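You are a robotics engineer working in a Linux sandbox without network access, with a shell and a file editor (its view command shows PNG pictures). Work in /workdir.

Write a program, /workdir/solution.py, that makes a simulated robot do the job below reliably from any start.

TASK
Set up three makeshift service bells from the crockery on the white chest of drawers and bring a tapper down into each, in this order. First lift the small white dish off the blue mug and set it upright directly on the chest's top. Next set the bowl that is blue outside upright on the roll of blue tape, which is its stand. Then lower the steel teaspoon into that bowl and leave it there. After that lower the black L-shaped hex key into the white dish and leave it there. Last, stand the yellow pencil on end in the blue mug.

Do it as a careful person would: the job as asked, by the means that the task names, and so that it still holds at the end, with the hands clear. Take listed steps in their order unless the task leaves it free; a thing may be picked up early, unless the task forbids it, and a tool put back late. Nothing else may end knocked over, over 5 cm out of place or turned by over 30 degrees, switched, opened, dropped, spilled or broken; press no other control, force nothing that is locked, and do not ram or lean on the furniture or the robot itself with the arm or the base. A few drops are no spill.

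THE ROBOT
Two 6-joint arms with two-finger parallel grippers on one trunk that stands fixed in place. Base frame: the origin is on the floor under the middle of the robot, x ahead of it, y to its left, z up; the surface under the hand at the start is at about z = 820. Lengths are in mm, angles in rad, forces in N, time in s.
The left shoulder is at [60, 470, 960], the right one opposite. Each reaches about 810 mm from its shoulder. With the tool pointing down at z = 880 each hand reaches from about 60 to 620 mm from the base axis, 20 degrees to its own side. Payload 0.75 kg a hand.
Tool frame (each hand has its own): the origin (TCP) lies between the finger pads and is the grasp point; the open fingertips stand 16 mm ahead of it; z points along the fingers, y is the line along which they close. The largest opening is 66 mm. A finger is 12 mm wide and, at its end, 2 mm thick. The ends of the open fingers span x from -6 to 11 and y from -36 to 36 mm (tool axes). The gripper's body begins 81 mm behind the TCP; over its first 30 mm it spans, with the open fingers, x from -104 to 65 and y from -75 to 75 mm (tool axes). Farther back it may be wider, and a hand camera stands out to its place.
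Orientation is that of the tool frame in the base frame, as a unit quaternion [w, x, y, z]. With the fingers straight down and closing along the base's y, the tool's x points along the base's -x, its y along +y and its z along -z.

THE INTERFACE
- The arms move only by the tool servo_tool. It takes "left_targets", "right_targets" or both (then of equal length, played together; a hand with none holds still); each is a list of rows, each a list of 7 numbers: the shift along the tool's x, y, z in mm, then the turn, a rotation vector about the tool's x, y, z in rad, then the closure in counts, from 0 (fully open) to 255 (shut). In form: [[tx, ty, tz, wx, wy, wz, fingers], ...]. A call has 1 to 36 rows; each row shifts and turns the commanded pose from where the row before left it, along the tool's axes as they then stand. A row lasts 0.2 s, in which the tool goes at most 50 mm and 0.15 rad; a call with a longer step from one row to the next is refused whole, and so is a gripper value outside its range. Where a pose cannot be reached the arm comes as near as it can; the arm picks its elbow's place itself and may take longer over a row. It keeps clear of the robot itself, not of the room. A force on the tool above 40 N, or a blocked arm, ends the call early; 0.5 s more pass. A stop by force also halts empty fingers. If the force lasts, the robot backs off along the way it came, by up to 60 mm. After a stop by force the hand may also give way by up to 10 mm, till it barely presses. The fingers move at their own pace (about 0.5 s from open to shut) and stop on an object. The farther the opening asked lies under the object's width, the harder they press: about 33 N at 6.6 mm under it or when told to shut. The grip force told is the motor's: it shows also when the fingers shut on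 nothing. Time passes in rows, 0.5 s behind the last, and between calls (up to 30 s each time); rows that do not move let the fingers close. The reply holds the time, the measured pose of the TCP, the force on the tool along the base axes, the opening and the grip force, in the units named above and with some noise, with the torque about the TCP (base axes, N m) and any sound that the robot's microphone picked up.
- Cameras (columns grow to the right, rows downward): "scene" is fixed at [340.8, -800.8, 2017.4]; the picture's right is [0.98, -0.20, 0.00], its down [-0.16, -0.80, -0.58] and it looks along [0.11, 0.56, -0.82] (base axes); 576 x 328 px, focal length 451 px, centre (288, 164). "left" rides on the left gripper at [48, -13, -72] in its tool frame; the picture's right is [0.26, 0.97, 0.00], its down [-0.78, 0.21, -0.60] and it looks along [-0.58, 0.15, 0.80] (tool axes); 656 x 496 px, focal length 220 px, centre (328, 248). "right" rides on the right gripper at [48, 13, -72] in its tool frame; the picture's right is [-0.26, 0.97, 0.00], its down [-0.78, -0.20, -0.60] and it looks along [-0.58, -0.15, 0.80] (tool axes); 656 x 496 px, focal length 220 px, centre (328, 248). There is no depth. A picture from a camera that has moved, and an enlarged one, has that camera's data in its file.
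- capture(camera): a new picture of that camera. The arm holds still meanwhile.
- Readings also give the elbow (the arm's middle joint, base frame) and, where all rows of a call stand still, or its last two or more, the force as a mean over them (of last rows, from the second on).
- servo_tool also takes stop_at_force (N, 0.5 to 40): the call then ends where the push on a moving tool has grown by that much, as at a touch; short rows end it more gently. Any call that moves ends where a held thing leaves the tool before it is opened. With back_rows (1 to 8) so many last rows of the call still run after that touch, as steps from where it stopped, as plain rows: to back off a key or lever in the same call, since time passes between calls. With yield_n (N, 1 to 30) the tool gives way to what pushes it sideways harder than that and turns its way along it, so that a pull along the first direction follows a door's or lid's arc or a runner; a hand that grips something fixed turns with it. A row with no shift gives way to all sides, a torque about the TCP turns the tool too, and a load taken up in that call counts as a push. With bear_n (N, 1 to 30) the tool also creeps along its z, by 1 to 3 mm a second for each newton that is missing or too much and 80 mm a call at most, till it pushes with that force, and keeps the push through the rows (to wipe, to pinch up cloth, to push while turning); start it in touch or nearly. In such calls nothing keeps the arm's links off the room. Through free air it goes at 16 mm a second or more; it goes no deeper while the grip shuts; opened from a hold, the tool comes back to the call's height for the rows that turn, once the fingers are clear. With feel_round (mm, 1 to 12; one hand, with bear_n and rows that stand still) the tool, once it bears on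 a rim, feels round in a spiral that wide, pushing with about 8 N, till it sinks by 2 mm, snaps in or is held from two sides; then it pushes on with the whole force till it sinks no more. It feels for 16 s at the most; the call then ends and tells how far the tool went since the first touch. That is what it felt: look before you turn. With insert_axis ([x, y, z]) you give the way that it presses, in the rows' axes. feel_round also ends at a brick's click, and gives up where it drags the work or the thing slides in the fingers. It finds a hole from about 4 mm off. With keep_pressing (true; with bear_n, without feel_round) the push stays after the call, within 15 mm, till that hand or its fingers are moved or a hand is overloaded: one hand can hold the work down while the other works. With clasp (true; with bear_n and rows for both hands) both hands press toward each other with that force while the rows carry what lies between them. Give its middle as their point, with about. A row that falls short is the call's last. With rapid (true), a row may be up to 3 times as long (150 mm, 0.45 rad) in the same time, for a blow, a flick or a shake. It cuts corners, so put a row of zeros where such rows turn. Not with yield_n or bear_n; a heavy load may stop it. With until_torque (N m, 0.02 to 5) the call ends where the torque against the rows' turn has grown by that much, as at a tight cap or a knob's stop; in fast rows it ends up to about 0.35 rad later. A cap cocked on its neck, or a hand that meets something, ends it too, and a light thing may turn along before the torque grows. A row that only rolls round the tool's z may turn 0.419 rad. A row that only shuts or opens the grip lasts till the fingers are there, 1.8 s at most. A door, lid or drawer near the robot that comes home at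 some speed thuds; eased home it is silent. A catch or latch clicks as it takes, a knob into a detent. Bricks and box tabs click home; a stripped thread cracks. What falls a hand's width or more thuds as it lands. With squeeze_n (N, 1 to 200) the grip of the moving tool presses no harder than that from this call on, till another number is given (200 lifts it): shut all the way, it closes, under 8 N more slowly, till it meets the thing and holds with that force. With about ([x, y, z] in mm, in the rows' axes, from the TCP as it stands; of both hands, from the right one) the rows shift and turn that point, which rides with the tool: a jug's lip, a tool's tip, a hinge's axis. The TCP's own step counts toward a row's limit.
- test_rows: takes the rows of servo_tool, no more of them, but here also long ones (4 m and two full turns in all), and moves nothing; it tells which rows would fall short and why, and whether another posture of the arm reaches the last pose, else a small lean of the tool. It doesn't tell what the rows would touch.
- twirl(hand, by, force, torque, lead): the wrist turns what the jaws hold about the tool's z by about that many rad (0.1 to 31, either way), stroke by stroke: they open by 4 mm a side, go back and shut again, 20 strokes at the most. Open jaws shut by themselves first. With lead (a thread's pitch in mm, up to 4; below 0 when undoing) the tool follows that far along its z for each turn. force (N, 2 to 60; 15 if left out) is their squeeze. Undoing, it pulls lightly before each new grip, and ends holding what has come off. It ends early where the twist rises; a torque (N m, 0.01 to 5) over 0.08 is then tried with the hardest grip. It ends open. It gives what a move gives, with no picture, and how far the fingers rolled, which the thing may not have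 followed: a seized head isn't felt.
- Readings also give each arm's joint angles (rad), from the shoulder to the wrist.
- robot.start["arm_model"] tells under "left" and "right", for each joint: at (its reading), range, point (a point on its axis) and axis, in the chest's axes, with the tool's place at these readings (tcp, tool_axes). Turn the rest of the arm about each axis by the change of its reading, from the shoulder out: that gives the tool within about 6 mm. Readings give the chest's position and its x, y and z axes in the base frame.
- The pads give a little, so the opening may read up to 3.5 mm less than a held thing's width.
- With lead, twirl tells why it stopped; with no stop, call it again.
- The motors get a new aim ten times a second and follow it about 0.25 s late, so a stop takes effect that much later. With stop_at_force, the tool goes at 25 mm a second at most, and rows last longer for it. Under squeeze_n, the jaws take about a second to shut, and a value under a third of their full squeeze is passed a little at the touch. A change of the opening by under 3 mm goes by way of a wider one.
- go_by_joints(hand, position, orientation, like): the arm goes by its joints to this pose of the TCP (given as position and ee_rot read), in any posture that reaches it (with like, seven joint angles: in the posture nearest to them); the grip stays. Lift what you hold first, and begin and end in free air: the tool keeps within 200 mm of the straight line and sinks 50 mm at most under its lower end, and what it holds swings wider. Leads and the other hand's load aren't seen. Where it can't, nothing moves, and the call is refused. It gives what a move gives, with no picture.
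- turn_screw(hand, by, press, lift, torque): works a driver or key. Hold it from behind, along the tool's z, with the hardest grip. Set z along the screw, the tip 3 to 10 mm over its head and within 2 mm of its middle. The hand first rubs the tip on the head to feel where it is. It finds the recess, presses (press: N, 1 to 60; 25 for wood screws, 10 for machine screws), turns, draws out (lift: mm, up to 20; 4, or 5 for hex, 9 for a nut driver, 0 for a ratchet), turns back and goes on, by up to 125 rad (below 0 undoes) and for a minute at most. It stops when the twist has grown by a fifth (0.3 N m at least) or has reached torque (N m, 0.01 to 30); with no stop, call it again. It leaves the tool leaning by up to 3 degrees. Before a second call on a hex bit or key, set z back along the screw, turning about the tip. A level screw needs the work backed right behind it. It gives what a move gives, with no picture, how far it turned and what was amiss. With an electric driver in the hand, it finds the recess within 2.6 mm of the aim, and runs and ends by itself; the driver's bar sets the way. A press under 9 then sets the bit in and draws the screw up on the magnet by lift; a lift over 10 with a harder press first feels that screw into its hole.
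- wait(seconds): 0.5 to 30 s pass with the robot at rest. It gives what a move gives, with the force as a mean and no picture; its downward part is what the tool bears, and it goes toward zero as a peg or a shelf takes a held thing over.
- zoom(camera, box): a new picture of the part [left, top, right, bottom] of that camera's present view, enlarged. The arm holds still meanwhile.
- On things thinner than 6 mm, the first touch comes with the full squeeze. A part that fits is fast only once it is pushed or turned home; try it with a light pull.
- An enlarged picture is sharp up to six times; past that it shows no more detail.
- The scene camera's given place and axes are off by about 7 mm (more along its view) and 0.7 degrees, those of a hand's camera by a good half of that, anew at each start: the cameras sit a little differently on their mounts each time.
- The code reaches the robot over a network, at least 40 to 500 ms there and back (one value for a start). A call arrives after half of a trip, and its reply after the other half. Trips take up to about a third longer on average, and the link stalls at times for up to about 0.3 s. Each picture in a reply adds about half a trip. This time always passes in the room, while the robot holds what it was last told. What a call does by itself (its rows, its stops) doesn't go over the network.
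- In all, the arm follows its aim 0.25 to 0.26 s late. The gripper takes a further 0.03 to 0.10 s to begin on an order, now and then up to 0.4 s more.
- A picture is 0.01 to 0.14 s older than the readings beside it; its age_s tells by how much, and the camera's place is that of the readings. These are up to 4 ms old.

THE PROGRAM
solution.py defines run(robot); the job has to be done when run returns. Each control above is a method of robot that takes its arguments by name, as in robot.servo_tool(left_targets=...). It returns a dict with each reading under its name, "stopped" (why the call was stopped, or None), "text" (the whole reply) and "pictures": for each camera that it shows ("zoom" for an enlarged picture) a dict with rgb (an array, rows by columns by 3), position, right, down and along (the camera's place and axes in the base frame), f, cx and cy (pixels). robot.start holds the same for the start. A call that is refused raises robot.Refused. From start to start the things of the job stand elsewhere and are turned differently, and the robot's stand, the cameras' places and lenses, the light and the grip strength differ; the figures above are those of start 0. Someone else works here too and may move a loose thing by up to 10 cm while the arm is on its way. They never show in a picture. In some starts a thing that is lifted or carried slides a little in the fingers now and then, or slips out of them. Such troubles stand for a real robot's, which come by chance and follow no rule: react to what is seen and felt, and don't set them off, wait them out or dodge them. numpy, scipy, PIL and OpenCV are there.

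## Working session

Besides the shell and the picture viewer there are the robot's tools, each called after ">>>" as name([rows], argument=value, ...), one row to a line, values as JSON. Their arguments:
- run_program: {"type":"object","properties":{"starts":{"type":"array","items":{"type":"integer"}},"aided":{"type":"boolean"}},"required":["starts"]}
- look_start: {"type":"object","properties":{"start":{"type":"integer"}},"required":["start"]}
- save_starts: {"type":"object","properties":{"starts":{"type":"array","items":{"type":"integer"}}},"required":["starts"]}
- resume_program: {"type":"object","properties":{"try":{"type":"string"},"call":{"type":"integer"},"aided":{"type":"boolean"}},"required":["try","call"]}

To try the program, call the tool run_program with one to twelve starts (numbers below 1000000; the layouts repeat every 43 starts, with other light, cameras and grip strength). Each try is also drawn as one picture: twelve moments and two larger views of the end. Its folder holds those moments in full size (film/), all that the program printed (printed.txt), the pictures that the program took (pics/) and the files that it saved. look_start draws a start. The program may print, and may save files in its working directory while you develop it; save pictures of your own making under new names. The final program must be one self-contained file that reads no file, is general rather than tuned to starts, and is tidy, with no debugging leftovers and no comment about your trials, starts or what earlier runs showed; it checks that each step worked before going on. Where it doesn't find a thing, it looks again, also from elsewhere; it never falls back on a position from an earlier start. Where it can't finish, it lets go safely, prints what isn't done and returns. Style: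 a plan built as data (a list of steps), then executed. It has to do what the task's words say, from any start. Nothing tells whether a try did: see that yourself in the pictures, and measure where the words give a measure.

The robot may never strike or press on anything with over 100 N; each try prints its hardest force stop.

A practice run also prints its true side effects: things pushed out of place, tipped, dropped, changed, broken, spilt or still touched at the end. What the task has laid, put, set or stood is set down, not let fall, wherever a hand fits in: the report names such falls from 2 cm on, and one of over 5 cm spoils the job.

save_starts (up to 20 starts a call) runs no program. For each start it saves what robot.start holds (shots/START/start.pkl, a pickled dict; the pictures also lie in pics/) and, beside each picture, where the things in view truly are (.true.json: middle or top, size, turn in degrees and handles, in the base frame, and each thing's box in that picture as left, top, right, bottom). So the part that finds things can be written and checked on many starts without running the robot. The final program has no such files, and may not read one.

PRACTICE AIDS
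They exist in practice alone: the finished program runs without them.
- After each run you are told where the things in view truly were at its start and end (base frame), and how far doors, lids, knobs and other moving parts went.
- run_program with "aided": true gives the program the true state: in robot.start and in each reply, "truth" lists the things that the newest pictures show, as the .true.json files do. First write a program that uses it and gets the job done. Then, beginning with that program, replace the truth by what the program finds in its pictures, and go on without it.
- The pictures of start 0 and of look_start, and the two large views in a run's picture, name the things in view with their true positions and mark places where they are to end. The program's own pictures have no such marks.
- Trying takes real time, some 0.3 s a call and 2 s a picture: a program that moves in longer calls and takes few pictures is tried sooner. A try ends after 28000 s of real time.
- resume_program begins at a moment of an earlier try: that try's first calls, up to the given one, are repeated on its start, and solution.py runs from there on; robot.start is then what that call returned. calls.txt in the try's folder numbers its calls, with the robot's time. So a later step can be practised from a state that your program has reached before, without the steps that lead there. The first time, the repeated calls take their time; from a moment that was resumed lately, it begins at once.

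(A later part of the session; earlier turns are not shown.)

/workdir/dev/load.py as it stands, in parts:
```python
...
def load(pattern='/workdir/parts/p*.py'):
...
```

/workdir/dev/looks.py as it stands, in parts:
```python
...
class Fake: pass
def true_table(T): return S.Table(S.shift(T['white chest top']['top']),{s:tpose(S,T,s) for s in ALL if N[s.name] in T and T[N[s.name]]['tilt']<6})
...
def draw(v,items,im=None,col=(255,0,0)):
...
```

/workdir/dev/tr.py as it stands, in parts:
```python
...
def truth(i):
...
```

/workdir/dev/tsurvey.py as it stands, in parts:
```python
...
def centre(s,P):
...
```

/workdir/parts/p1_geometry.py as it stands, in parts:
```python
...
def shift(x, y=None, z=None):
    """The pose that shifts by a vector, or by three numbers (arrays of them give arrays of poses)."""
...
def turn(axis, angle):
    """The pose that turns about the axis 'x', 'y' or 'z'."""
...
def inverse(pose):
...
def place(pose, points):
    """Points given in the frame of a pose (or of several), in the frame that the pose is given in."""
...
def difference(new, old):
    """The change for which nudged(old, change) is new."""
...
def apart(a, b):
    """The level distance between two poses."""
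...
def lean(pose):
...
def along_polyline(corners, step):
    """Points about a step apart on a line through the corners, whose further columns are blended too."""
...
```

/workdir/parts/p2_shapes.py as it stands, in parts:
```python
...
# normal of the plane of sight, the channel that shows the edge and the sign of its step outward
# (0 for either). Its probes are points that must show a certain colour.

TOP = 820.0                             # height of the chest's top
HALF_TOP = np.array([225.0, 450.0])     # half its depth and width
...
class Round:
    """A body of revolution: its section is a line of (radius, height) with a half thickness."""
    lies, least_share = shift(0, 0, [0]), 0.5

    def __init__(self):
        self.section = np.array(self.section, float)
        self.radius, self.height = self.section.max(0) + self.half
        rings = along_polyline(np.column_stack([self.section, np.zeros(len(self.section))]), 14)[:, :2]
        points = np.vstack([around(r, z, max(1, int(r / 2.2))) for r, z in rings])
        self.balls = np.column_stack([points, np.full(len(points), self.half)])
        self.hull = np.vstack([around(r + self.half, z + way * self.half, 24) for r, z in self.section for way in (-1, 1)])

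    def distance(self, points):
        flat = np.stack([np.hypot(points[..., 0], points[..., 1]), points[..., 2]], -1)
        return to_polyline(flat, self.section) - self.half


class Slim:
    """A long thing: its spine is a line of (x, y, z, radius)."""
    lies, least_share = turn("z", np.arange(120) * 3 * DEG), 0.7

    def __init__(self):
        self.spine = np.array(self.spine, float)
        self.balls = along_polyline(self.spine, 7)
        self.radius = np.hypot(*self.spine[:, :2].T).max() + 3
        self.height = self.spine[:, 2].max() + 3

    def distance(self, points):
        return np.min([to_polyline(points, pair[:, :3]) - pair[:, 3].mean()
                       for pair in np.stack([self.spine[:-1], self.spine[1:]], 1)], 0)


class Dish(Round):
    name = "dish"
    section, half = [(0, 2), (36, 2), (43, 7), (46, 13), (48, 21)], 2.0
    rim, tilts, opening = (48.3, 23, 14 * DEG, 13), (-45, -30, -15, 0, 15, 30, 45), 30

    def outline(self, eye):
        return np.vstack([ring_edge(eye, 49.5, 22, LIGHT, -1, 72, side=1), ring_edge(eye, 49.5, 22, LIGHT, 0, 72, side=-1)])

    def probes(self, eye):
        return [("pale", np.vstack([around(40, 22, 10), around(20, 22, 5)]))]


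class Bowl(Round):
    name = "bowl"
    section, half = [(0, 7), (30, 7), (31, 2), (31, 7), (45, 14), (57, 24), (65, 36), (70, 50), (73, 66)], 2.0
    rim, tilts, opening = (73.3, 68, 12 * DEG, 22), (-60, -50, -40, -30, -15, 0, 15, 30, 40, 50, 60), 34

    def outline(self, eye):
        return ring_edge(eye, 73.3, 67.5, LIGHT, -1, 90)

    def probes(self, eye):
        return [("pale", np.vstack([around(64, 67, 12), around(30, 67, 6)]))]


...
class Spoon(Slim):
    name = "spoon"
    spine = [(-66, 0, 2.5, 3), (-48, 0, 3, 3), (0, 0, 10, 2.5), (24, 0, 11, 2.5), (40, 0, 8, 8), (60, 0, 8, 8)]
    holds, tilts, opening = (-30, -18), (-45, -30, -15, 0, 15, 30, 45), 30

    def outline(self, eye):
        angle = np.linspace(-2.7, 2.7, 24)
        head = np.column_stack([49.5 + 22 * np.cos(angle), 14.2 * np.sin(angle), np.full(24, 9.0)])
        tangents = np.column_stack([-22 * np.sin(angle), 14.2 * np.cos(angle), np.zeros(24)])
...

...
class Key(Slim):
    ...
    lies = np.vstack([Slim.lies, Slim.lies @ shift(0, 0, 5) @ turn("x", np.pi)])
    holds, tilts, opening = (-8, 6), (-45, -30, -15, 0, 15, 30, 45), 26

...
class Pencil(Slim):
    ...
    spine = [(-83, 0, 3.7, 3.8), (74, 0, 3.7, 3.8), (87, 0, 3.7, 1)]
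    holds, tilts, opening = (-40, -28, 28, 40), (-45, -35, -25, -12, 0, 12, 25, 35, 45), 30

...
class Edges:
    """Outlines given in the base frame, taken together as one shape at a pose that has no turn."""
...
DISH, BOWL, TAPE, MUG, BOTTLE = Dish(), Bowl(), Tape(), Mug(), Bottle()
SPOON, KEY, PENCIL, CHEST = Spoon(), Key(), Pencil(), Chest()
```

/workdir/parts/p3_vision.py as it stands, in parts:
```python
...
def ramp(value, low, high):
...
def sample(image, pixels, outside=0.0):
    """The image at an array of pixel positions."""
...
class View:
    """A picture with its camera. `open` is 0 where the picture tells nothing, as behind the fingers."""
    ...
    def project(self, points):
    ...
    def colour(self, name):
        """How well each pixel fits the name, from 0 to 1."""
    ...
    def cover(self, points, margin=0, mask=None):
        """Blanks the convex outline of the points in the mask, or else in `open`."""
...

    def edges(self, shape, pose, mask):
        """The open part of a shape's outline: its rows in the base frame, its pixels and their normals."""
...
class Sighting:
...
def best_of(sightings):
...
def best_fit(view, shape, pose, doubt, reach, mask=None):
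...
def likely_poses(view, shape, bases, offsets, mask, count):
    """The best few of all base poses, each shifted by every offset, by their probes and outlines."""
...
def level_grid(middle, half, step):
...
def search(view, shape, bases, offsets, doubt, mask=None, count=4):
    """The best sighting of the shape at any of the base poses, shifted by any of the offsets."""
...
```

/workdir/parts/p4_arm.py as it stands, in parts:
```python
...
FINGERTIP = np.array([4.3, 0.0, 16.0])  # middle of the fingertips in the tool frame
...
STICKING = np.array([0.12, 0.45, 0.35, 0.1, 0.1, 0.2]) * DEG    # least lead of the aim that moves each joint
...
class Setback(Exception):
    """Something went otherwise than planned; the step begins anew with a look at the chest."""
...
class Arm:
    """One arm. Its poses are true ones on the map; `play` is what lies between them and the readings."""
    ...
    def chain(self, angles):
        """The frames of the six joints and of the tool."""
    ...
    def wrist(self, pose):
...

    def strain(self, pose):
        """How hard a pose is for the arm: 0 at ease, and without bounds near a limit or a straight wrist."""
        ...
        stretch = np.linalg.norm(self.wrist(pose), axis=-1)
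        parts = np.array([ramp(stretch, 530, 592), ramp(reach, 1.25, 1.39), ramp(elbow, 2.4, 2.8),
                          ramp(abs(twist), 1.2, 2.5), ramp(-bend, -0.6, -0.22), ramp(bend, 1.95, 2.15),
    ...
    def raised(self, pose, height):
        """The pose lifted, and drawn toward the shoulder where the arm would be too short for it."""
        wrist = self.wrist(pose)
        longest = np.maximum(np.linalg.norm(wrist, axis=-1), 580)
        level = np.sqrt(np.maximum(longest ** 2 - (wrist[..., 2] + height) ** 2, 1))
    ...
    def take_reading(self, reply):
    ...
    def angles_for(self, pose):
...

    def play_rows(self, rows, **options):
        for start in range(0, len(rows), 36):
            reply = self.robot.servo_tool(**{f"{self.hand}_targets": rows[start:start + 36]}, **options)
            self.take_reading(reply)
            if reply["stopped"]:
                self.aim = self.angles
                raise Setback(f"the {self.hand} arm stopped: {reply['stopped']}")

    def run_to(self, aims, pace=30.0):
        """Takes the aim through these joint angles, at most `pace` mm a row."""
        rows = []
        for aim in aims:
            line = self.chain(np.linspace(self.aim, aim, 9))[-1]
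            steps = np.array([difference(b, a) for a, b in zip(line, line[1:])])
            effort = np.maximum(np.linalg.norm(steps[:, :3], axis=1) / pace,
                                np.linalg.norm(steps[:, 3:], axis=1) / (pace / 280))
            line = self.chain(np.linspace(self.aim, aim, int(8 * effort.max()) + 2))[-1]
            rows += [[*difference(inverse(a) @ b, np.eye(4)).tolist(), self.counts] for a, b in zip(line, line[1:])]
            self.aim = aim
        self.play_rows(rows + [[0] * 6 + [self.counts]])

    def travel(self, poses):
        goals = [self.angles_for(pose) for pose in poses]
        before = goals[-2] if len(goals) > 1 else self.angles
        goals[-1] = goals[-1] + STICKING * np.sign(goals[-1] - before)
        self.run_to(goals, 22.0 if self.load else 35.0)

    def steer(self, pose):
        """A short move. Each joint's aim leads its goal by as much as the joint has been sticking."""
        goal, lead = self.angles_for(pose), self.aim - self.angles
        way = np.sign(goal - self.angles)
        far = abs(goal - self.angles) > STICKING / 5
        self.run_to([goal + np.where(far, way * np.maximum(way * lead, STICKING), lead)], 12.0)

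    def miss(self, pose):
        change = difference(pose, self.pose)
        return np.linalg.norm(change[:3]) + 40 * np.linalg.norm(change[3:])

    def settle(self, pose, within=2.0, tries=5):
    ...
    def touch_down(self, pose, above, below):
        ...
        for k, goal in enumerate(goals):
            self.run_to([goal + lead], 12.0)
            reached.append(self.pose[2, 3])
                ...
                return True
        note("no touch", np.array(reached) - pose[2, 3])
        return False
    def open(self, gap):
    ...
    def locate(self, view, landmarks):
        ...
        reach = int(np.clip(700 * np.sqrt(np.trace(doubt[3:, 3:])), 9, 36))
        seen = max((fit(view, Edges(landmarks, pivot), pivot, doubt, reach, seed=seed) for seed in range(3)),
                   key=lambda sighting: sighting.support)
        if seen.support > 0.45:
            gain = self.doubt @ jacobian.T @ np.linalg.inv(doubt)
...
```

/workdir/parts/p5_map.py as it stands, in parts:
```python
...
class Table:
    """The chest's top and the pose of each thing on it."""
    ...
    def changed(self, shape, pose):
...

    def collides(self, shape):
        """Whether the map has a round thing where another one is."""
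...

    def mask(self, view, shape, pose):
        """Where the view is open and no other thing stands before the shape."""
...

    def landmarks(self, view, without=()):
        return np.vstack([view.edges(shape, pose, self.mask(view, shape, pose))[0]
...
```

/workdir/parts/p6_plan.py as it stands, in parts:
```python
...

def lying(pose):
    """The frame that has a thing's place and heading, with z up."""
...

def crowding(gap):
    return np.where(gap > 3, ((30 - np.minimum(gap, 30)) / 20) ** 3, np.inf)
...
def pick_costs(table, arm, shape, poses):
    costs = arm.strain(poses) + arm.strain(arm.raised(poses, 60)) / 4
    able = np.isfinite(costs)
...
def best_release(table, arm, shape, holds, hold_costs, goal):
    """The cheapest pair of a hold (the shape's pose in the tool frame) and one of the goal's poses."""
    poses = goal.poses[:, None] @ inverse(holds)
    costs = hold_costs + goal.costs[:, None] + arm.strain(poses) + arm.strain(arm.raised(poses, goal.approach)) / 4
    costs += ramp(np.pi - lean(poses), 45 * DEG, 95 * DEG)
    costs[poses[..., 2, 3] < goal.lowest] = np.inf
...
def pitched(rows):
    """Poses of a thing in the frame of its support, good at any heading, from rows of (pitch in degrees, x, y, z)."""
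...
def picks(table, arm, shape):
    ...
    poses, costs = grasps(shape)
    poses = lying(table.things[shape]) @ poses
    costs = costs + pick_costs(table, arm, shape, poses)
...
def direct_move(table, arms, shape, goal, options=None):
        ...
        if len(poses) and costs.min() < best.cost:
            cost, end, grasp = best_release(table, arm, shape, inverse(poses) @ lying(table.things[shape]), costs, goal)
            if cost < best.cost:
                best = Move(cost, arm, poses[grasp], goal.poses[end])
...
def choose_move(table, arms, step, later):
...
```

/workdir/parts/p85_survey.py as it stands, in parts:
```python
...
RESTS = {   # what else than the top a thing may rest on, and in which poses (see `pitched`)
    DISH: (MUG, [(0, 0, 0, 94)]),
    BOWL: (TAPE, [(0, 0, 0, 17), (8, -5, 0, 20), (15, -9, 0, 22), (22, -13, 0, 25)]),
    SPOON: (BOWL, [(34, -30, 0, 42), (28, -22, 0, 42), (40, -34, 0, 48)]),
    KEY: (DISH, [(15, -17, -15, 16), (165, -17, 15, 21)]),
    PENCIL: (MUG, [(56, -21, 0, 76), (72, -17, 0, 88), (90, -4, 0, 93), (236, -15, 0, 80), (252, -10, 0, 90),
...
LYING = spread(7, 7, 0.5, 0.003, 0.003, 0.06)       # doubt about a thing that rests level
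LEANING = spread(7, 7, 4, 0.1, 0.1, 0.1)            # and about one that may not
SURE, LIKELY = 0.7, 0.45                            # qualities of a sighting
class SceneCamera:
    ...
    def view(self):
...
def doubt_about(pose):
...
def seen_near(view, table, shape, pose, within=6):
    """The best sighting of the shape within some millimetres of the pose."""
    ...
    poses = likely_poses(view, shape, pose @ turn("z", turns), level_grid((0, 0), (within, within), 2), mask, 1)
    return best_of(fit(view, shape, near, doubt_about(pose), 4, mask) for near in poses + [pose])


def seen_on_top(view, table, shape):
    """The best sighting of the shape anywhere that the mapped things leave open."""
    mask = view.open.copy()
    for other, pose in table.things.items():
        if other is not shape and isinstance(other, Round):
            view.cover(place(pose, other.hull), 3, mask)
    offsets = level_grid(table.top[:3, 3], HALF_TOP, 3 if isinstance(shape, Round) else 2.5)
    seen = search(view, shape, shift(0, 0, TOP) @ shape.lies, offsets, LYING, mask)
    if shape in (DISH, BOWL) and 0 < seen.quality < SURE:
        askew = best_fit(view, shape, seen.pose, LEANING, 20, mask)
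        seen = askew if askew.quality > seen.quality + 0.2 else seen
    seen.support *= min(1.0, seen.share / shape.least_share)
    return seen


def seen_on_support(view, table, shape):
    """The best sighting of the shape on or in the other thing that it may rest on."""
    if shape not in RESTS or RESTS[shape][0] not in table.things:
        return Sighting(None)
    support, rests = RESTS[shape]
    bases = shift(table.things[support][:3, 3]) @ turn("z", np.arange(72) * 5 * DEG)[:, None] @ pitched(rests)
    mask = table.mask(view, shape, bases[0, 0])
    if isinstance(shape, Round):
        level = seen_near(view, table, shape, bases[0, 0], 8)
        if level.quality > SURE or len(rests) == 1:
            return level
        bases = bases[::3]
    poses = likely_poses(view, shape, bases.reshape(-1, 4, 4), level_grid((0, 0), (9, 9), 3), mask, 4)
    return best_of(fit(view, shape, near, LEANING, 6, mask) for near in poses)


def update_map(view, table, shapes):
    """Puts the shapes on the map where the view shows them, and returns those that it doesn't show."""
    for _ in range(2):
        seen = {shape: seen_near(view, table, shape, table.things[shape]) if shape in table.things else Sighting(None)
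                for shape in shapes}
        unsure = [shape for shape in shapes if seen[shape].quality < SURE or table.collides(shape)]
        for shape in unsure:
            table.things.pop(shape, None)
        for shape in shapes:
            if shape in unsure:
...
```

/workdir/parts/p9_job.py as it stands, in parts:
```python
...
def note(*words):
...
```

View /workdir/out/sp.png

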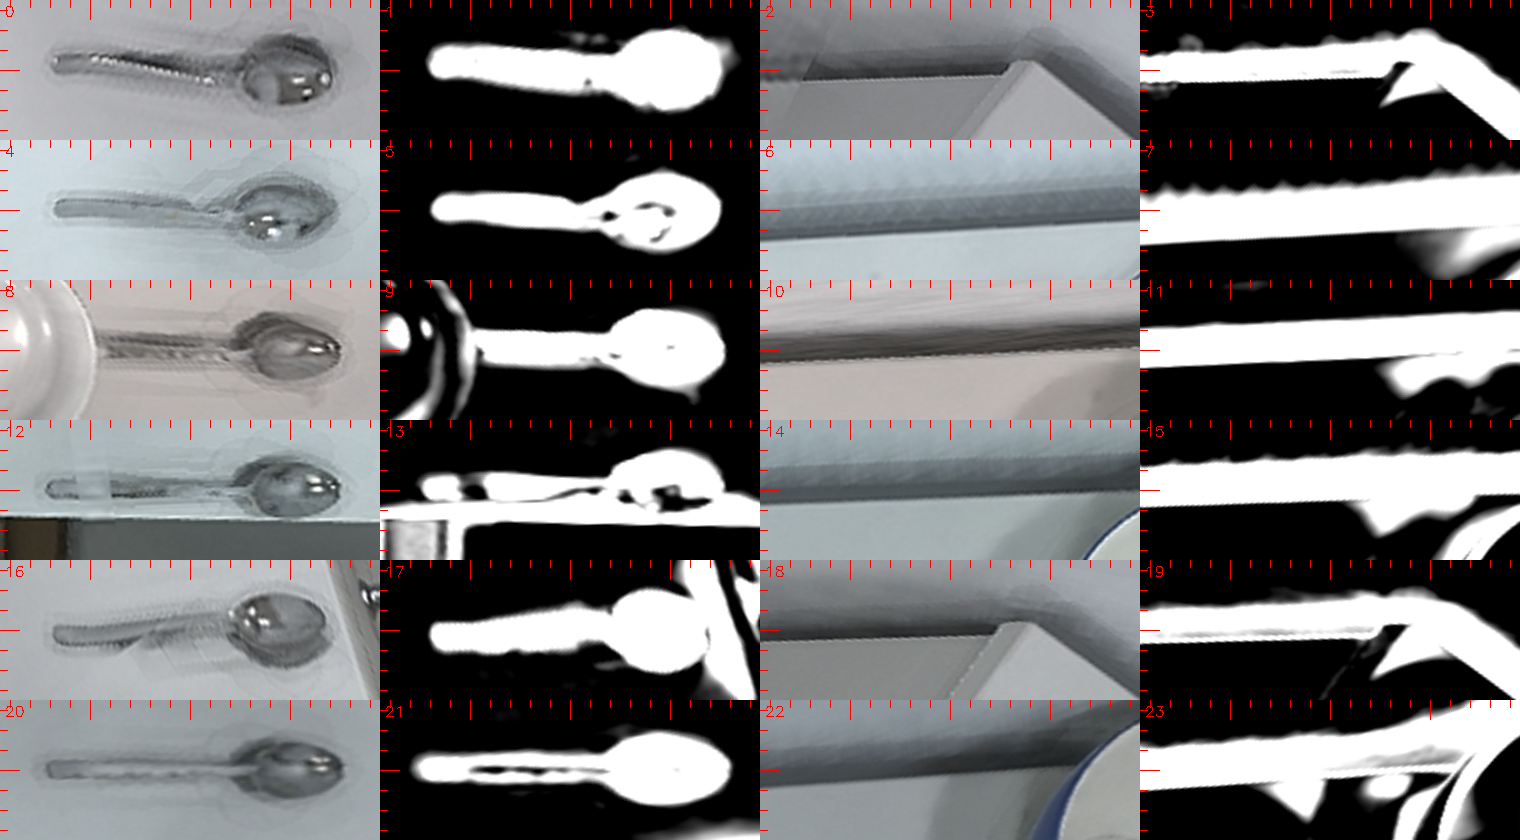

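```bash
cd /workdir; python3 - <<'E'
import sys; sys.path.insert(0,'dev'); from ed import *
cut('p5_map.py','    def mask(','    def landmarks','''    def bare(self, view, shape):
        """Where the view is open and shows no other round thing; for a slim one, also nothing beyond the top."""
        mask = view.open.copy()
        for other, pose in self.things.items():
            if other is not shape and isinstance(other, Round):
                view.cover(place(pose, other.hull), 3, mask)
        if isinstance(shape, Slim):
            mask *= view.within(place(self.top, level_grid((0, 0), HALF_TOP - 3, 6)))
        return mask

    def mask(self, view, shape, pose):
        """Where the view is open and no other thing stands before the shape."""
        if not isinstance(shape, Round) and pose[2, 3] < TOP + 10:
            return self.bare(view, shape)
        mask, eye = view.open.copy(), shift(view.eye)
        for other, at in self.things.items():
            if other is not shape and isinstance(other, Round):
                hull, stacked = place(at, other.hull), apart(at, pose) < other.radius
                if at[2, 3] > pose[2, 3] if stacked else apart(at, eye) < apart(pose, eye):
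                    view.cover(hull, 3, mask)
                elif stacked and isinstance(shape, Slim):
                    wall = hull[(hull - at[:3, 3]) @ ((view.eye - at[:3, 3]) * [1, 1, 0]) > 0]
                    mask *= np.maximum(1 - view.within(wall), view.within(hull[-24:]))
        return mask

''')
sub('p3_vision.py','''    def edges(self''','''    def within(self, points):
        """A mask that is open inside the convex outline of the points alone."""
        outside = np.ones_like(self.open)
        self.cover(points, 0, outside)
        return 1 - outside

    def edges(self''')
cut('p85_survey.py','''    mask = view.open.copy()
    for other''','    offsets = level_grid(table.top','    mask = table.bare(view, shape)\n')
sub('p2_shapes.py','* 3 * DEG), 0.7','* 3 * DEG), 0.6')
E
cat > dev/tsv.py <<'E'
"""Offline test of update_map on cached mosaics."""
import sys; sys.path.insert(0,'/workdir/dev'); from tsurvey import *
from multiprocessing import Pool
def one(run):
    table=None; st=[]; lines=[]; last=None
    for f in sorted(glob.glob('/tmp/sv/%s_*.pkl'%run)):
        pic,cam,top,T=pickle.load(open(f,'rb')); key=[(t['centre']) for t in T.values()]
        if key==last: continue
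        last=key; t0=time.time(); v=S.View(pic,cam,top); table=table or S.Table(top); seen={}
        S.note=lambda *a:seen.update(a[1])
        for g in (S.ROUND_THINGS,S.SLIM_THINGS): S.update_map(v,table,g)
        out=[]; base=top[:3,3]-T['white chest top']['top']; bad=False
        for s,x in seen.items():
            if N[s.name] not in T or s is S.BOTTLE and x.quality<S.LIKELY: continue
            t=T[N[s.name]]; e=np.zeros(3)+99 if x.pose is None else centre(s,x.pose)-t['centre']-base+([0,18.5,0] if s is S.MUG else 0)
            wrong=np.linalg.norm(e)>(12 if t['tilt']>5 or s is S.BOTTLE else 8) or x.quality<S.LIKELY
            if x.pose is not None and isinstance(s,S.Slim) and t['tilt']<5: wrong|=abs((np.arctan2(x.pose[1,0],x.pose[0,0])/S.DEG-t['yaw']+180)%360-180)>6
            tl=' t%.0f/%.0f'%(S.lean(x.pose)/S.DEG,t['tilt']) if x.pose is not None and max(S.lean(x.pose)/S.DEG,t['tilt'])>2 else ''
            if wrong: out.append('%s %.2f/%.2f/%.2f %s%s'%(s.name[:4],x.support,x.share,x.colour,np.rint(e).astype(int),tl))
            bad|=wrong; st.append((s.name,t['tilt']>5,x.quality,np.linalg.norm(e[:2])))
        st.append(('time',False,time.time()-t0,time.time()-t0))
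        if out: lines.append(' '.join([f[8:-4],' | '.join(out)]))
        if bad: cv2.imwrite('/workdir/out/sv_%s.png'%f[8:-4],draw(v,[(S.CHEST,top)]+[(s,x.pose) for s,x in seen.items()])[:,:,::-1])
    return st,lines
if __name__=='__main__':
    runs=sorted({os.path.basename(f)[:-7] for p in sys.argv[1:] for f in glob.glob('/tmp/sv/%s_*.pkl'%p)}); ST=[]
    for st,lines in Pool(2).imap(one,runs):
        ST+=st
        for l in lines[:4]: print(' '.join(l.split()),flush=True)
    for k in sorted({s[:2] for s in ST}):
        a=np.array([s[2:] for s in ST if s[:2]==k]); print(k[0],'tilted'*k[1],len(a),'q %.2f %.2f %.2f'%tuple(np.percentile(a[:,0],[0,10,50])),'err %.1f %.1f'%tuple(np.percentile(a[:,1],[50,90])))
E
rm -f out/sv_*; time python3 dev/tsv.py '009*' 006_start8; python3 /tmp/spq.py | cut -d' ' -f1,3,8- | sed 's/.*false/false/' | tr '\n' ';'
```

```text
false 0.38/1.00/0.49 bowl 0.00/0.00/0.00;false 0.56/0.84/0.70 bowl 0.64/0.57/0.49;false 0.53/0.66/0.73 bowl 0.00/0.00/0.00;false 0.49/1.00/0.45 bowl 0.38/0.74/0.44;false 0.53/0.88/0.71 bowl 0.51/1.00/0.52;false 0.60/0.76/0.45 bowl 0.40/0.93/0.31;start3 0.73/1.00/0.96 0.47/0.72/0.53 bowl 0.50/0.93/0.42;start4 0.87/0.78/0.94 0.57/0.78/0.57 bowl 0.48/1.00/0.43;false 0.62/0.81/0.48 bowl 0.00/0.00/0.00;false 0.60/0.76/0.54 bowl 0.00/0.00/0.00;false 0.51/0.53/0.73 bowl 0.63/1.00/0.49;start9 0.75/0.83/0.79 0.39/0.50/0.66 bowl 0.00/0.00/0.00;false 0.71/0.79/0.46 bowl 0.00/0.00/0.00;multiprocessing.pool.RemoteTraceback: 
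"""
Traceback (most recent call last):
  File "/workdir/dev/tsv.py", line 7, in one
    pic,cam,top,T=pickle.load(open(f,'rb')); key=[(t['centre']) for t in T.values()]
                                                   ~^^^^^^^^^^
KeyError: 'centre'
"""

The above exception was the direct cause of the following exception:

Traceback (most recent call last):
  File "/workdir/dev/tsv.py", line 27, in <module>
    for st,lines in Pool(2).imap(one,runs):
                    ~~~~~~~~~~~~^^^^^^^^^^
KeyError: 'centre'

real	0m0.997s
user	0m0.737s
sys	0m0.179s
```

```bash
cd /workdir; sed -i "s/(t\['centre'\]) for t/t.get('centre') for t/" dev/tsv.py; time python3 dev/tsv.py '009*' 006_start8
```

```text
006_start8_00 mug 0.15/0.51/0.60 [ 8 727 0] | dish 0.62/1.00/0.98 [ 11 19 -95]
009_start1_03 mug 0.98/1.00/0.95 [-14 9 1]
009_start1_04 mug 0.98/1.00/0.95 [-14 9 2]
009_start1_05 mug 0.99/1.00/0.95 [-14 8 2] | spoo 0.79/1.00/0.68 [-32 -17 10] t43/33
009_start1_06 mug 0.99/1.00/0.95 [-14 8 2] | spoo 0.77/1.00/0.68 [-32 -17 10] t43/33
009_start10_05 penc 0.00/0.00/0.00 [99 99 99]
009_start11_04 spoo 0.71/1.00/0.52 [-13 1 8] t43/34
009_start11_05 spoo 0.70/1.00/0.77 [-20 -2 8] t45/34
009_start11_06 spoo 0.70/1.00/0.75 [-20 -2 8] t45/34
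009_start2_00 penc 0.99/0.83/0.67 [-1 1 0]
009_start2_01 penc 0.98/0.83/0.69 [-1 1 0]
009_start2_02 bowl 1.00/1.00/0.98 [ 0 8 -4] | penc 0.99/0.83/0.68 [-1 1 0]
009_start2_03 penc 1.00/0.83/0.62 [-1 1 0]
009_start3_03 spoo 0.62/1.00/0.59 [-54 -13 4] t47/35
009_start3_04 spoo 0.65/1.00/0.64 [-57 -14 4] t49/35
009_start3_05 spoo 0.65/1.00/0.71 [-58 -14 4] t47/35
009_start4_00 penc 0.89/0.88/0.76 [-2 2 0]
009_start4_01 penc 0.89/0.88/0.67 [-2 2 0]
009_start4_02 penc 0.89/0.88/0.77 [-2 2 0] | spoo 0.77/0.90/0.89 [ 5 -7 0]
009_start4_06 penc 0.89/0.88/0.78 [-2 2 0] | spoo 0.79/1.00/0.89 [ 72 252 62] t35/5
009_start5_02 bowl 0.28/0.83/0.98 [-39 28 -24] t0/24 | tape 0.71/0.47/0.32 [1 0 1]
009_start5_06 spoo 0.83/0.90/0.64 [11 6 -4] t39/46
009_start5_07 spoo 0.83/0.90/0.64 [11 5 -4] t39/46
009_start5_08 spoo 0.83/0.90/0.66 [11 5 -4] t40/46
009_start6_00 penc 0.91/0.86/0.74 [-1 1 0]
009_start6_01 penc 0.91/0.86/0.78 [-1 1 0]
009_start6_02 penc 0.91/0.86/0.79 [-2 2 0]
009_start6_03 penc 0.92/0.86/0.80 [-2 2 0]
009_start7_03 spoo 0.69/1.00/0.58 [-27 -12 7] t40/35
009_start7_04 spoo 0.66/1.00/0.67 [-30 -11 7] t39/35
009_start7_06 spoo 0.69/1.00/0.65 [-28 -11 7] t40/35
009_start9_00 spoo 0.75/0.83/0.79 [ -4 -10 0]
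009_start9_01 spoo 0.74/0.81/0.78 [ -4 -10 0]
009_start9_02 spoo 0.73/0.81/0.77 [ -4 -10 0]
009_start9_03 spoo 0.75/0.83/0.79 [ -4 -10 0]
bottle  63 q 0.65 0.67 0.70 err 5.8 7.5
bowl  66 q 0.74 0.90 0.98 err 2.4 3.9
bowl tilted 21 q 0.28 0.82 0.86 err 4.0 6.0
dish  87 q 0.62 0.86 0.92 err 0.7 1.2
hex key  62 q 1.00 1.00 1.00 err 1.5 1.9
hex key tilted 25 q 0.94 0.96 1.00 err 0.8 3.3
mug  87 q 0.12 0.96 0.99 err 1.9 4.1
pencil  75 q 0.79 0.83 0.97 err 1.7 2.8
pencil tilted 12 q 0.00 0.51 0.72 err 2.2 10.4
spoon  49 q 0.60 0.62 0.75 err 3.7 10.5
spoon tilted 38 q 0.45 0.51 0.66 err 12.4 37.1
tape  87 q 0.30 0.78 0.80 err 1.3 2.3
time  87 q 0.42 2.38 5.97 err 6.0 18.4
real	6m27.401s
user	10m33.357s
sys	0m5.509s
```

```bash
cd /workdir; python3 -c "
import cv2; im=cv2.imread('out/sv_006_start8_00.png'); print(im.shape); h,w=im.shape[:2]; cv2.imwrite('out/t.png',cv2.resize(im,None,fx=.6,fy=.6,interpolation=cv2.INTER_AREA))"
```

```text
(973, 1710, 3)
```

View /workdir/out/t.png

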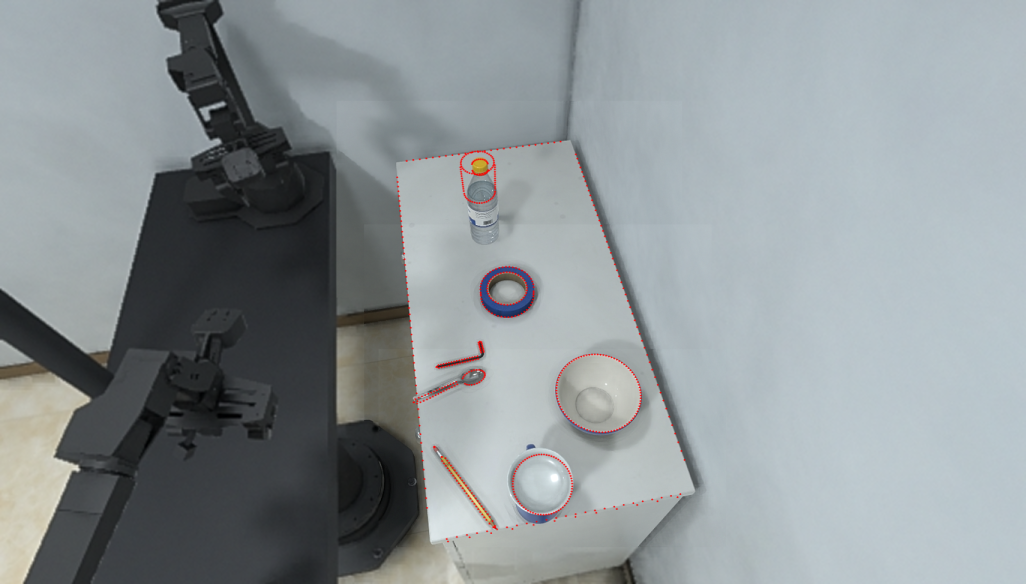

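```bash
cd /workdir; python3 - <<'E'
import sys; sys.path.insert(0,'dev'); from ed import *
# ---- map
sub('p5_map.py','''for a slim one, also nothing beyond the top."""''','''for the spoon, also nothing beyond the top."""''')
sub('p5_map.py','''        if isinstance(shape, Slim):
            mask *= view.within(place(self.top''','''        if shape is SPOON:
            mask *= view.within(place(self.top''')
cut('p5_map.py','    def collides(','    def bare(','''    def overlap(self, shape, other):
        """Whether the map has two things in the same place."""
        if shape not in self.things or other not in self.things:
            return False
        return other.distance(place(inverse(self.things[other]) @ self.things[shape], shape.balls[:, :3])).min() < -3

    def rests_on(self, shape, support):
        """Whether the shape lies on or in the support; crockery has to be upright for that."""
        pose = self.things.get(shape)
        if pose is None or isinstance(shape, Round) and lean(pose) > 5 * DEG:
            return False
        if support is CHEST:
            return pose[2, 3] < TOP + 6
        at = self.things.get(support)
        return at is not None and pose[2, 3] > at[2, 3] + 10 and apart(pose, at) < (12 if shape is BOWL else 60)

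''')
sub('p2_shapes.py','''        self.height = self.spine[:, 2].max() + 3
''','''        self.height = self.spine[:, 2].max() + 3
        self.hull = np.vstack([self.balls[:, :3] + way * self.balls[:, 3:] for way in np.vstack([np.eye(3), -np.eye(3)])])
''')
# ---- survey
cut('p85_survey.py','def seen_on_top',None,'''def seen_on_top(view, table, shape):
    """The best sighting of the shape anywhere that the mapped things leave open."""
    mask = table.bare(view, shape)
    if shape is SPOON:
        for other in set(table.things) & {KEY, PENCIL}:
            view.cover(place(table.things[other], other.hull), 2, mask)
    offsets = level_grid(table.top[:3, 3], HALF_TOP, 3 if isinstance(shape, Round) else 2.5)
    seen = search(view, shape, shift(0, 0, TOP) @ shape.lies, offsets, LYING, mask)
    if shape in (DISH, BOWL) and seen.quality < SURE:
        tilts = shift(0, 0, TOP) @ HEADINGS[::2, None] @ pitched([(12, 0, 0, 7), (24, 0, 0, 14)])
        askew = search(view, shape, tilts.reshape(-1, 4, 4), level_grid(table.top[:3, 3], HALF_TOP, 6), LEANING, mask)
        seen = askew if askew.quality > max(seen.quality + 0.2, SURE) else seen
    seen.support *= min(1.0, seen.share / shape.least_share)
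    return seen


def seen_stacked(view, table, shape):
    """The best sighting of the shape on or in the thing that it may rest on, or of the mug under the dish."""
    if shape is MUG:
        dish = search(view, DISH, [shift(0, 0, TOP + 94)], level_grid(table.top[:3, 3], HALF_TOP, 3), LYING)
        if dish.quality > LIKELY:
            return seen_near(view, table.changed(DISH, dish.pose), MUG, shift(0, 0, -94) @ dish.pose, 8)
    if shape not in RESTS or RESTS[shape][0] not in table.things:
        return Sighting(None)
    support, rests = RESTS[shape]
    bases = shift(table.things[support][:3, 3]) @ turn("z", np.arange(72) * 5 * DEG)[:, None] @ pitched(rests)
    if isinstance(shape, Round):
        level = seen_near(view, table, shape, bases[0, 0], 8)
        if level.quality > SURE or len(rests) == 1:
            return level
        bases = bases[::3]
    mask = table.mask(view, shape, bases[0, 0])
    poses = likely_poses(view, shape, bases.reshape(-1, 4, 4), level_grid((0, 0), (9, 9), 3), mask, 4)
    return best_of(fit(view, shape, near, LEANING, 6, mask) for near in poses)


def seen_anywhere(view, table, shape, before):
    """Searches the likelier kind of place first; the other has to look clearly better to win."""
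    searches = [seen_stacked, seen_on_top]
    if isinstance(shape, Slim) and (before.pose is None or before.pose[2, 3] < TOP + 10):
        searches.reverse()
    first = best_of([searches[0](view, table, shape), before])
    second = searches[1](view, table, shape) if first.quality < SURE else first
    return second if second.quality > max(first.quality + 0.15, LIKELY) else first


def with_handle(view, table):
    """The mug's pose, turned so that its handle lies where blue shows, or else where it would be hidden."""
    pose = table.things[MUG]
    mask = table.mask(view, MUG, pose) * (1 - view.within(place(pose, MUG.hull)))
    handles = place(pose @ HEADINGS, along_polyline(MUG.handle[1:-1], 6))
    pixels = view.project(handles)
    seen = sample(mask, pixels)
    scores = ((sample(view.colour("blue"), pixels) * seen).sum(1) + 1.5) / (seen.sum(1) + 3)
    scores += (np.roll(scores, 1) + np.roll(scores, -1)) / 2 + np.linalg.norm(handles[:, 0] - view.eye, axis=1) / 2000
    return pose @ HEADINGS[scores.argmax()]


def update_map(view, table, shapes):
    """Puts the shapes on the map where the view shows them, and returns those that it doesn't show."""
    seen = {shape: seen_near(view, table, shape, table.things[shape]) if shape in table.things else Sighting(None)
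            for shape in shapes}
    unsure = [shape for shape in shapes if seen[shape].quality < (LIKELY if shape is BOTTLE else SURE)]
    for shape in unsure:
        table.things.pop(shape, None)
    for shape in shapes:
        if shape in unsure:
            seen[shape] = seen_anywhere(view, table, shape, seen[shape])
        if seen[shape].quality > LIKELY:
            table.things[shape] = seen[shape].pose
    for shape in shapes:
        if shape in (DISH, BOWL) and table.overlap(shape, RESTS[shape][0]):
            stacked = seen_stacked(view, table, shape)
            table.things[shape] = stacked.pose if stacked.quality > LIKELY else table.things[shape]
        elif shape is MUG and MUG in table.things:
            table.things[MUG] = with_handle(view, table)
    note("map", seen, unsure)
    return [shape for shape in shapes if shape not in table.things]
''')
sub('p85_survey.py','''    return best_of(fit(view, shape, near, doubt_about(pose), 4, mask) for near in poses + [pose])''','''    return best_of(fit(view, shape, near, doubt_about(pose), 4, mask) for near in [pose] + poses)''')
E
sed -i 's/^        for g in (S.ROUND_THINGS,S.SLIM_THINGS): S.update_map(v,table,g)/        for g in (S.ROUND_THINGS,S.SLIM_THINGS): S.update_map(v,table,g)\n        seen={s:S.Sighting(table.things.get(s,x.pose),x.support,x.share,x.colour) for s,x in seen.items()}; m=table.things.get(S.MUG); st.append(("handle",False,0,abs(np.arctan2(m[1,0],m[0,0])*57.3-T["mug"]["yaw"]) if m is not None else 999))/' dev/tsv.py
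python3 - <<'E'
p='/workdir/dev/tsv.py'; s=open(p).read()
s=s.replace("        S.note=lambda","""        for s,(sup,_) in S.RESTS.items():
            t=T[N[s.name]]
            if s in table.things and s is not S.DISH and t['centre'][2]-(34 if s is S.BOWL else 0)>833 and table.things[s][2,3]<830 and sup in table.things and t['tilt']<(12 if s is S.BOWL else 190):
                table.things[s]=S.shift(table.things[sup][:3,3])@S.turn('z',t['yaw']*S.DEG)@S.pitched(S.RESTS[s][1])[0]
        S.note=lambda""")
s=s.replace("+([0,18.5,0] if s is S.MUG else 0)","+(S.turn('z',t['yaw']*S.DEG)[:3,0]*18.5 if s is S.MUG else 0)").replace("(12 if t['tilt']>5 or s is S.BOTTLE else 8)","(40 if t['tilt']>5 and s is S.SPOON else 12 if t['tilt']>5 or s in(S.BOTTLE,S.SPOON) else 8)")
open(p,'w').write(s)
E
rm -f out/sv_*; time python3 dev/tsv.py '009*' 006_start8
```

```text
006_start8_00 mug 1.00/0.16/0.36 [0 0 1] | dish 0.62/1.00/0.98 [ 11 19 -95]
009_start10_05 penc 0.55/0.45/0.08 [2 1 1] t55/56
009_start3_03 spoo 0.65/1.00/0.58 [-53 -13 4] t46/35
009_start3_04 spoo 0.76/1.00/0.71 [-54 -13 4] t48/35
009_start3_05 spoo 0.75/1.00/0.68 [-55 -14 3] t48/35
009_start4_07 spoo 0.81/1.00/0.89 [ 1 321 62] t35/0
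009_start4_08 spoo 0.76/1.00/0.87 [ 64 251 62] t36/0
009_start4_10 spoo 0.67/1.00/0.81 [32 22 16] t35/20
009_start4_11 spoo 0.67/1.00/0.78 [32 23 16] t36/20
009_start5_08 penc 0.60/0.92/0.52 [-1 -1 2] t57/54
009_start6_05 spoo 0.78/1.00/0.60 [-18 -31 22] t38/10
009_start6_06 spoo 0.67/1.00/0.68 [-31 -32 16] t36/10
009_start7_06 spoo 0.80/1.00/0.57 [-38 -15 8] t36/35
009_start9_00 spoo 0.75/0.83/0.79 [ -4 -10 0]
009_start9_01 spoo 0.74/0.81/0.78 [ -4 -10 0]
009_start9_02 spoo 0.73/0.81/0.77 [ -4 -10 0]
009_start9_03 spoo 0.75/0.83/0.79 [ -4 -10 0]
bottle  63 q 0.50 0.66 0.70 err 5.7 8.0
bowl  66 q 0.74 0.88 0.98 err 2.3 3.4
bowl tilted 21 q 0.80 0.82 0.87 err 3.4 5.3
dish  87 q 0.62 0.85 0.94 err 0.6 1.2
handle  87 q 0.00 0.00 0.00 err 0.1 15.0
hex key  62 q 1.00 1.00 1.00 err 1.5 2.0
hex key tilted 25 q 0.94 0.96 1.00 err 0.8 2.1
mug  87 q 0.30 0.96 0.99 err 1.7 2.8
pencil  75 q 0.80 0.94 1.00 err 1.6 2.7
pencil tilted 12 q 0.06 0.43 0.75 err 2.4 5.3
spoon  49 q 0.60 0.62 0.75 err 3.7 10.5
spoon tilted 38 q 0.48 0.52 0.64 err 10.2 41.8
tape  87 q 0.75 0.78 0.80 err 1.4 2.4
time  87 q 0.42 0.79 5.43 err 5.4 13.7
real	5m9.451s
user	8m37.395s
sys	0m3.658s
```

```bash
cd /workdir; python3 - <<'E'
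import sys; sys.path.insert(0,'dev'); from ed import *
# ---- shapes: grasp data
sub('p2_shapes.py','''    rim, tilts, opening = (48.3, 23, 14 * DEG, 13), (-45, -30, -15, 0, 15, 30, 45), 30
''','''    grips = [(45.2, 10.4, 14, tilt) for tilt in (-45, -30, -15, 0, 15, 30, 45)]
    opening, thickness, reach = 30, (1, 9), 592
''')
sub('p2_shapes.py','''    rim, tilts, opening = (73.3, 68, 12 * DEG, 22), (-60, -50, -40, -30, -15, 0, 15, 30, 40, 50, 60), 34
''','''    grips = [(66.4, 40, 18, 0), (66.8, 41, 17, -15), (67.5, 43, 16, -30), (68, 44, 15, -38), (68.2, 45, 15, -45)]
    opening, thickness, reach = 36, (6.5, 16), 570
''')
sub('p2_shapes.py','''    """A body of revolution: its section is a line of (radius, height) with a half thickness."""''','''    """A body of revolution: its section is a line of (radius, height) with a half thickness.

    Its grips pinch the wall: the fingertips' radius and height, and the tool's outward and sideways lean in degrees.
    """''')
sub('p2_shapes.py','''    """A long thing: its spine is a line of (x, y, z, radius)."""''','''    """A long thing: its spine is a line of (x, y, z, radius). It is gripped at its holds, with any of the tilts."""''')
sub('p2_shapes.py','''* 3 * DEG), 0.6
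''','''* 3 * DEG), 0.6
    tilts, opening, thickness, reach = (-45, -30, -15, 0, 15, 30, 45), 30, (3, 11), 592
''')
sub('p2_shapes.py','''    holds, tilts, opening = (-30, -18), (-45, -30, -15, 0, 15, 30, 45), 30''','''    holds = (-40, -30, -18, -6)''')
sub('p2_shapes.py','''    holds, tilts, opening = (-8, 6), (-45, -30, -15, 0, 15, 30, 45), 26''','''    holds, opening = (-20, -8, 6), 26''')
sub('p2_shapes.py','''    holds, tilts, opening = (-40, -28, 28, 40), (-45, -35, -25, -12, 0, 12, 25, 35, 45), 30''','''    holds, tilts = (-40, -28, 28, 40), (-45, -35, -25, -12, 0, 12, 25, 35, 45)''')
sub('p2_shapes.py','''# (0 for either). Its probes are points that must show a certain colour.
''','''# (0 for either). Its probes are points that must show a certain colour. Of a thing that is handled,
# `opening` is the gap with which the fingers come, `thickness` the range of the gap in a sound grip,
# and `reach` how far the wrist may be from the shoulder while it is held.
''')
# ---- arm
sub('p4_arm.py','''    def strain(self, pose):''','''    def strain(self, pose, longest=592):''')
sub('p4_arm.py','ramp(stretch, 530, 592)','ramp(stretch, longest - 62, longest)')
sub('p4_arm.py','np.linalg.norm(wrist, axis=-1), 580)','np.linalg.norm(wrist, axis=-1), 566)')
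cut('p4_arm.py','    def play_rows(','    def steer(','''    def play_rows(self, rows, **options):
        """Tells whether the rows ran to their end."""
        for start in range(0, len(rows), 36):
            reply = self.robot.servo_tool(**{f"{self.hand}_targets": rows[start:start + 36]}, **options)
            self.take_reading(reply)
            if reply["stopped"]:
                note("STOP", reply["stopped"][:90], np.linalg.norm(self.wrist(self.pose)))
                self.aim = self.angles
            if self.load and (self.gap < self.load[0].thickness[0] / 3 or "left the tool" in (reply["stopped"] or "")):
                name, self.load = self.load[0].name, None
                raise Setback(f"the {name} has slipped from the fingers")
            if reply["stopped"]:
                return False
        return True

    def run_to(self, aim, pace):
        """Takes the aim to these joint angles, at most `pace` mm a row. Tells whether nothing stopped it."""
        line = self.chain(np.linspace(self.aim, aim, 9))[-1]
        steps = np.array([difference(b, a) for a, b in zip(line, line[1:])])
        effort = np.maximum(np.linalg.norm(steps[:, :3], axis=1), 280 * np.linalg.norm(steps[:, 3:], axis=1)) / pace
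        line = self.chain(np.linspace(self.aim, aim, int(8 * effort.max()) + 2))[-1]
        rows = [[*difference(inverse(a) @ b, np.eye(4)).tolist(), self.counts] for a, b in zip(line, line[1:])]
        self.aim = aim
        return self.play_rows(rows + [[0] * 6 + [self.counts]])

    def move(self, aim, pace):
        """The joints' friction alone can stop a stretched arm, so a stopped move is taken up again more slowly."""
        if not any(self.run_to(aim, pace * share) for share in (1, 0.5, 0.3)):
            raise Setback(f"the {self.hand} arm is held up")

    def travel(self, poses):
        """A long move. A load's weight is allowed for by as much as the tool now hangs below its aim."""
        sag = self.chain(self.aim)[-1][2, 3] - self.chain(self.angles)[-1][2, 3]
        for pose in poses:
            goal = self.angles_for(self.raised(pose, np.clip(sag, 0, 25)) if self.load else pose)
            self.move(goal + STICKING * np.sign(goal - self.angles), 20.0 if self.load else 35.0)

''')
sub('p4_arm.py','''        self.run_to([goal + np.where(far, way * np.maximum(way * lead, STICKING), lead)], 12.0)''','''        self.move(goal + np.where(far, way * np.maximum(way * lead, STICKING), lead), 12.0)''')
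cut('p4_arm.py','''            self.run_to([goal + lead], 12.0)''','''        note("no touch"''','''            if not self.run_to(goal + lead, 12.0):
                return True
            reached.append(self.pose[2, 3])
            if k > 3 and reached[-4] - reached[-1] < 2.5:
                note("touch", np.array(reached) - pose[2, 3])
                self.run_to(goals[k - 3] + lead, 12.0)
                return True
''')
sub('p4_arm.py','''        seen = max((fit(view, Edges(landmarks, pivot), pivot, doubt, reach, seed=seed) for seed in range(3)),
                   key=lambda sighting: sighting.support)
''','''        seen = best_fit(view, Edges(landmarks, pivot), pivot, doubt, reach)
''')
# ---- planning
cut('p6_plan.py','def lying(','def crowding','''def lying(shape, pose):
    """The frame in which the shape's grasps are given; a slim thing's has z up, whichever face is up."""
    return pose if isinstance(shape, Round) else shift(pose[:3, 3]) @ turn("z", np.arctan2(pose[1, 0], pose[0, 0]))


def grasps(shape):
    """Tool poses that grip the shape, and what speaks against each."""
    if isinstance(shape, Round):
        rows = [(heading, side, *grip) for heading, side, grip in product(range(0, 360, 15), (1, -1), shape.grips)]
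        heading, side, radius, height, flare, tilt = np.array(rows).T
        skew = 0.3 * side * (shape.height - height) * np.tan(tilt * DEG) / shape.radius
        wall = turn("z", heading * DEG) @ shift(radius, 0, height) @ turn("z", skew) @ turn("y", flare * DEG)
        poses = wall @ turn("z", side * np.pi / 2) @ turn("y", np.pi + tilt * DEG)
        return poses @ shift(-FINGERTIP), (tilt / 45) ** 2
    along, side, tilt = np.array(list(product(shape.holds, (0, np.pi), shape.tilts))).T
    poses = shift(along, 0, 5 * abs(np.sin(tilt * DEG))) @ turn("z", side) @ turn("y", np.pi + tilt * DEG)
    return poses @ shift(-FINGERTIP), (tilt / 45) ** 2


''')
sub('p6_plan.py','''    costs = arm.strain(poses) + arm.strain(arm.raised(poses, 60)) / 4''','''    costs = arm.strain(poses, shape.reach) + arm.strain(arm.raised(poses, 60)) / 4''')
sub('p6_plan.py','''goal.costs[:, None] + arm.strain(poses) + arm.strain(arm.raised(poses, goal.approach)) / 4
    costs += ramp(''','''goal.costs[:, None] + arm.strain(poses, shape.reach)
    costs += arm.strain(arm.raised(poses, goal.approach)) / 4 + ramp(''')
sub('p6_plan.py','lying(table.things[shape]) @ poses','lying(shape, table.things[shape]) @ poses')
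sub('p6_plan.py','''            cost, end, grasp = best_release(table, arm, shape, inverse(poses) @ lying(table.things[shape]), costs, goal)
''','''            holds = inverse(poses) @ lying(shape, table.things[shape])
            cost, end, grasp = best_release(table, arm, shape, holds, costs, goal)
''')
E
cat > dev/tplan.py <<'E'
import sys; sys.path.insert(0,'/workdir/dev'); from tsurvey import *; from tr import truth
from multiprocessing import Pool
np.set_printoptions(precision=0)
def setup(i):
    r=Fake(); r.start=pickle.load(open(f'/workdir/shots/{i}/start.pkl','rb')); return true_table(truth(i)),[S.Arm(r,h) for h in('left','right')]
def one(i):
    t,arms=setup(i); out=[]; t0=time.time()
    for k,step in enumerate(S.PLAN):
        for n in range(3):
            m=S.choose_move(t,arms,step,S.PLAN[k+1:])
            if m.arm is None: out.append(step.thing.name+' NONE'); break
            rel=m.end@S.inverse(S.lying(step.thing,t.things[step.thing]))@m.grasp; D=lambda p:np.linalg.norm(m.arm.wrist(p))
            if m.cost>1.2 or step.thing is S.BOWL: out.append('%s%s %.1f t%.0f/%.0f D%.0f/%.0f'%(step.thing.name[:3],m.arm.hand[0].upper(),m.cost,180-S.lean(m.grasp)/S.DEG,180-S.lean(rel)/S.DEG,D(m.grasp),D(rel))+'>'*(m.spot is not None))
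            t=t.changed(step.thing,m.end)
            if m.spot is None or k==0: break
    return '%d (%.0fs) '%(i,time.time()-t0)+' | '.join(out)
if __name__=='__main__':
    for l in Pool(2).imap(one,[int(a) for a in sys.argv[1:]] or range(32)): print(l,flush=True)
E
python3 dev/tplan.py
```

```text
0 (9s) bowL 0.7 t34/34 D547/492
1 (8s) bowR 4.1 t47/47 D558/518> | bowL 0.0 t18/18 D493/494
2 (4s) bowR 5.2 t18/18 D562/558> | bowL 1.3 t47/47 D545/458
3 (12s) bowL 0.6 t34/34 D538/489 | penL 2.3 t12/12 D531/525>
4 (13s) bowR 4.0 t40/40 D538/539> | bowL 1.0 t40/40 D546/409 | spoL 4.3 t30/30 D590/461>
5 (8s) bowR 3.3 t23/23 D546/499> | bowL 0.3 t18/18 D548/508
6 (7s) bowR 1.1 t40/40 D530/548
7 (4s) bowL 0.6 t34/34 D542/447
8 (9s) bowR 4.2 t18/18 D543/543> | bowL 1.5 t47/47 D556/477 | spoon NONE
9 (7s) bowR 4.6 t47/47 D546/561> | bowL 0.0 t18/18 D529/494
10 (5s) bowL 0.3 t18/18 D546/500
11 (6s) bowL 0.5 t34/34 D533/506
12 (8s) bowR 2.9 t40/40 D544/546> | bowL 0.1 t18/18 D537/433
13 (12s) disR 1.9 t33/33 D502/583> | bowR 3.5 t18/18 D497/491> | bowL 1.1 t40/40 D540/544 | spoL 3.1 t30/52 D557/569
14 (5s) disR 1.9 t47/47 D375/568> | bowR 3.8 t34/34 D538/535> | bowL 1.0 t40/40 D549/479 | spoon NONE
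15 (2s) dish NONE | bowL 1.1 t40/40 D548/531 | spoL 2.1 t0/45 D552/577 | hexR 1.4 t30/4 D564/544 | penL 2.9 t25/65 D575/591
16 (5s) bowR 3.6 t34/34 D551/520> | bowL 0.0 t18/18 D519/506 | hexL 2.4 t0/0 D442/531>
17 (9s) bowR 2.5 t18/18 D444/505> | bowL 0.5 t23/23 D550/505
18 (6s) disR 2.3 t20/20 D517/512> | bowR 6.7 t47/47 D550/554> | bowL 0.7 t34/34 D544/484
19 (8s) bowR 0.6 t34/34 D532/535 | spoR 1.4 t15/37 D399/582 | hexR 1.2 t30/4 D519/531
20 (7s) bowR 3.0 t34/34 D554/541> | bowL 0.0 t18/18 D519/470
21 (4s) bowL 0.0 t18/18 D510/524
22 (10s) bowR 5.2 t40/40 D548/562> | bowL 1.5 t47/47 D555/490 | spoR 5.8 t30/30 D581/557>
23 (7s) bowL 0.4 t23/23 D549/480
24 (5s) bowL 0.2 t18/18 D542/480
25 (4s) bowL 1.7 t47/47 D561/468
26 (8s) disR 1.3 t14/14 D463/524> | bowR 3.2 t34/34 D529/531> | bowL 0.6 t34/34 D537/480
27 (6s) bowL 0.0 t18/18 D498/522
28 (4s) bowL 0.1 t18/18 D537/441
29 (6s) bowL 0.6 t34/34 D540/488
30 (9s) bowL 0.0 t18/18 D507/453
31 (5s) bowL 0.3 t18/18 D548/463
```

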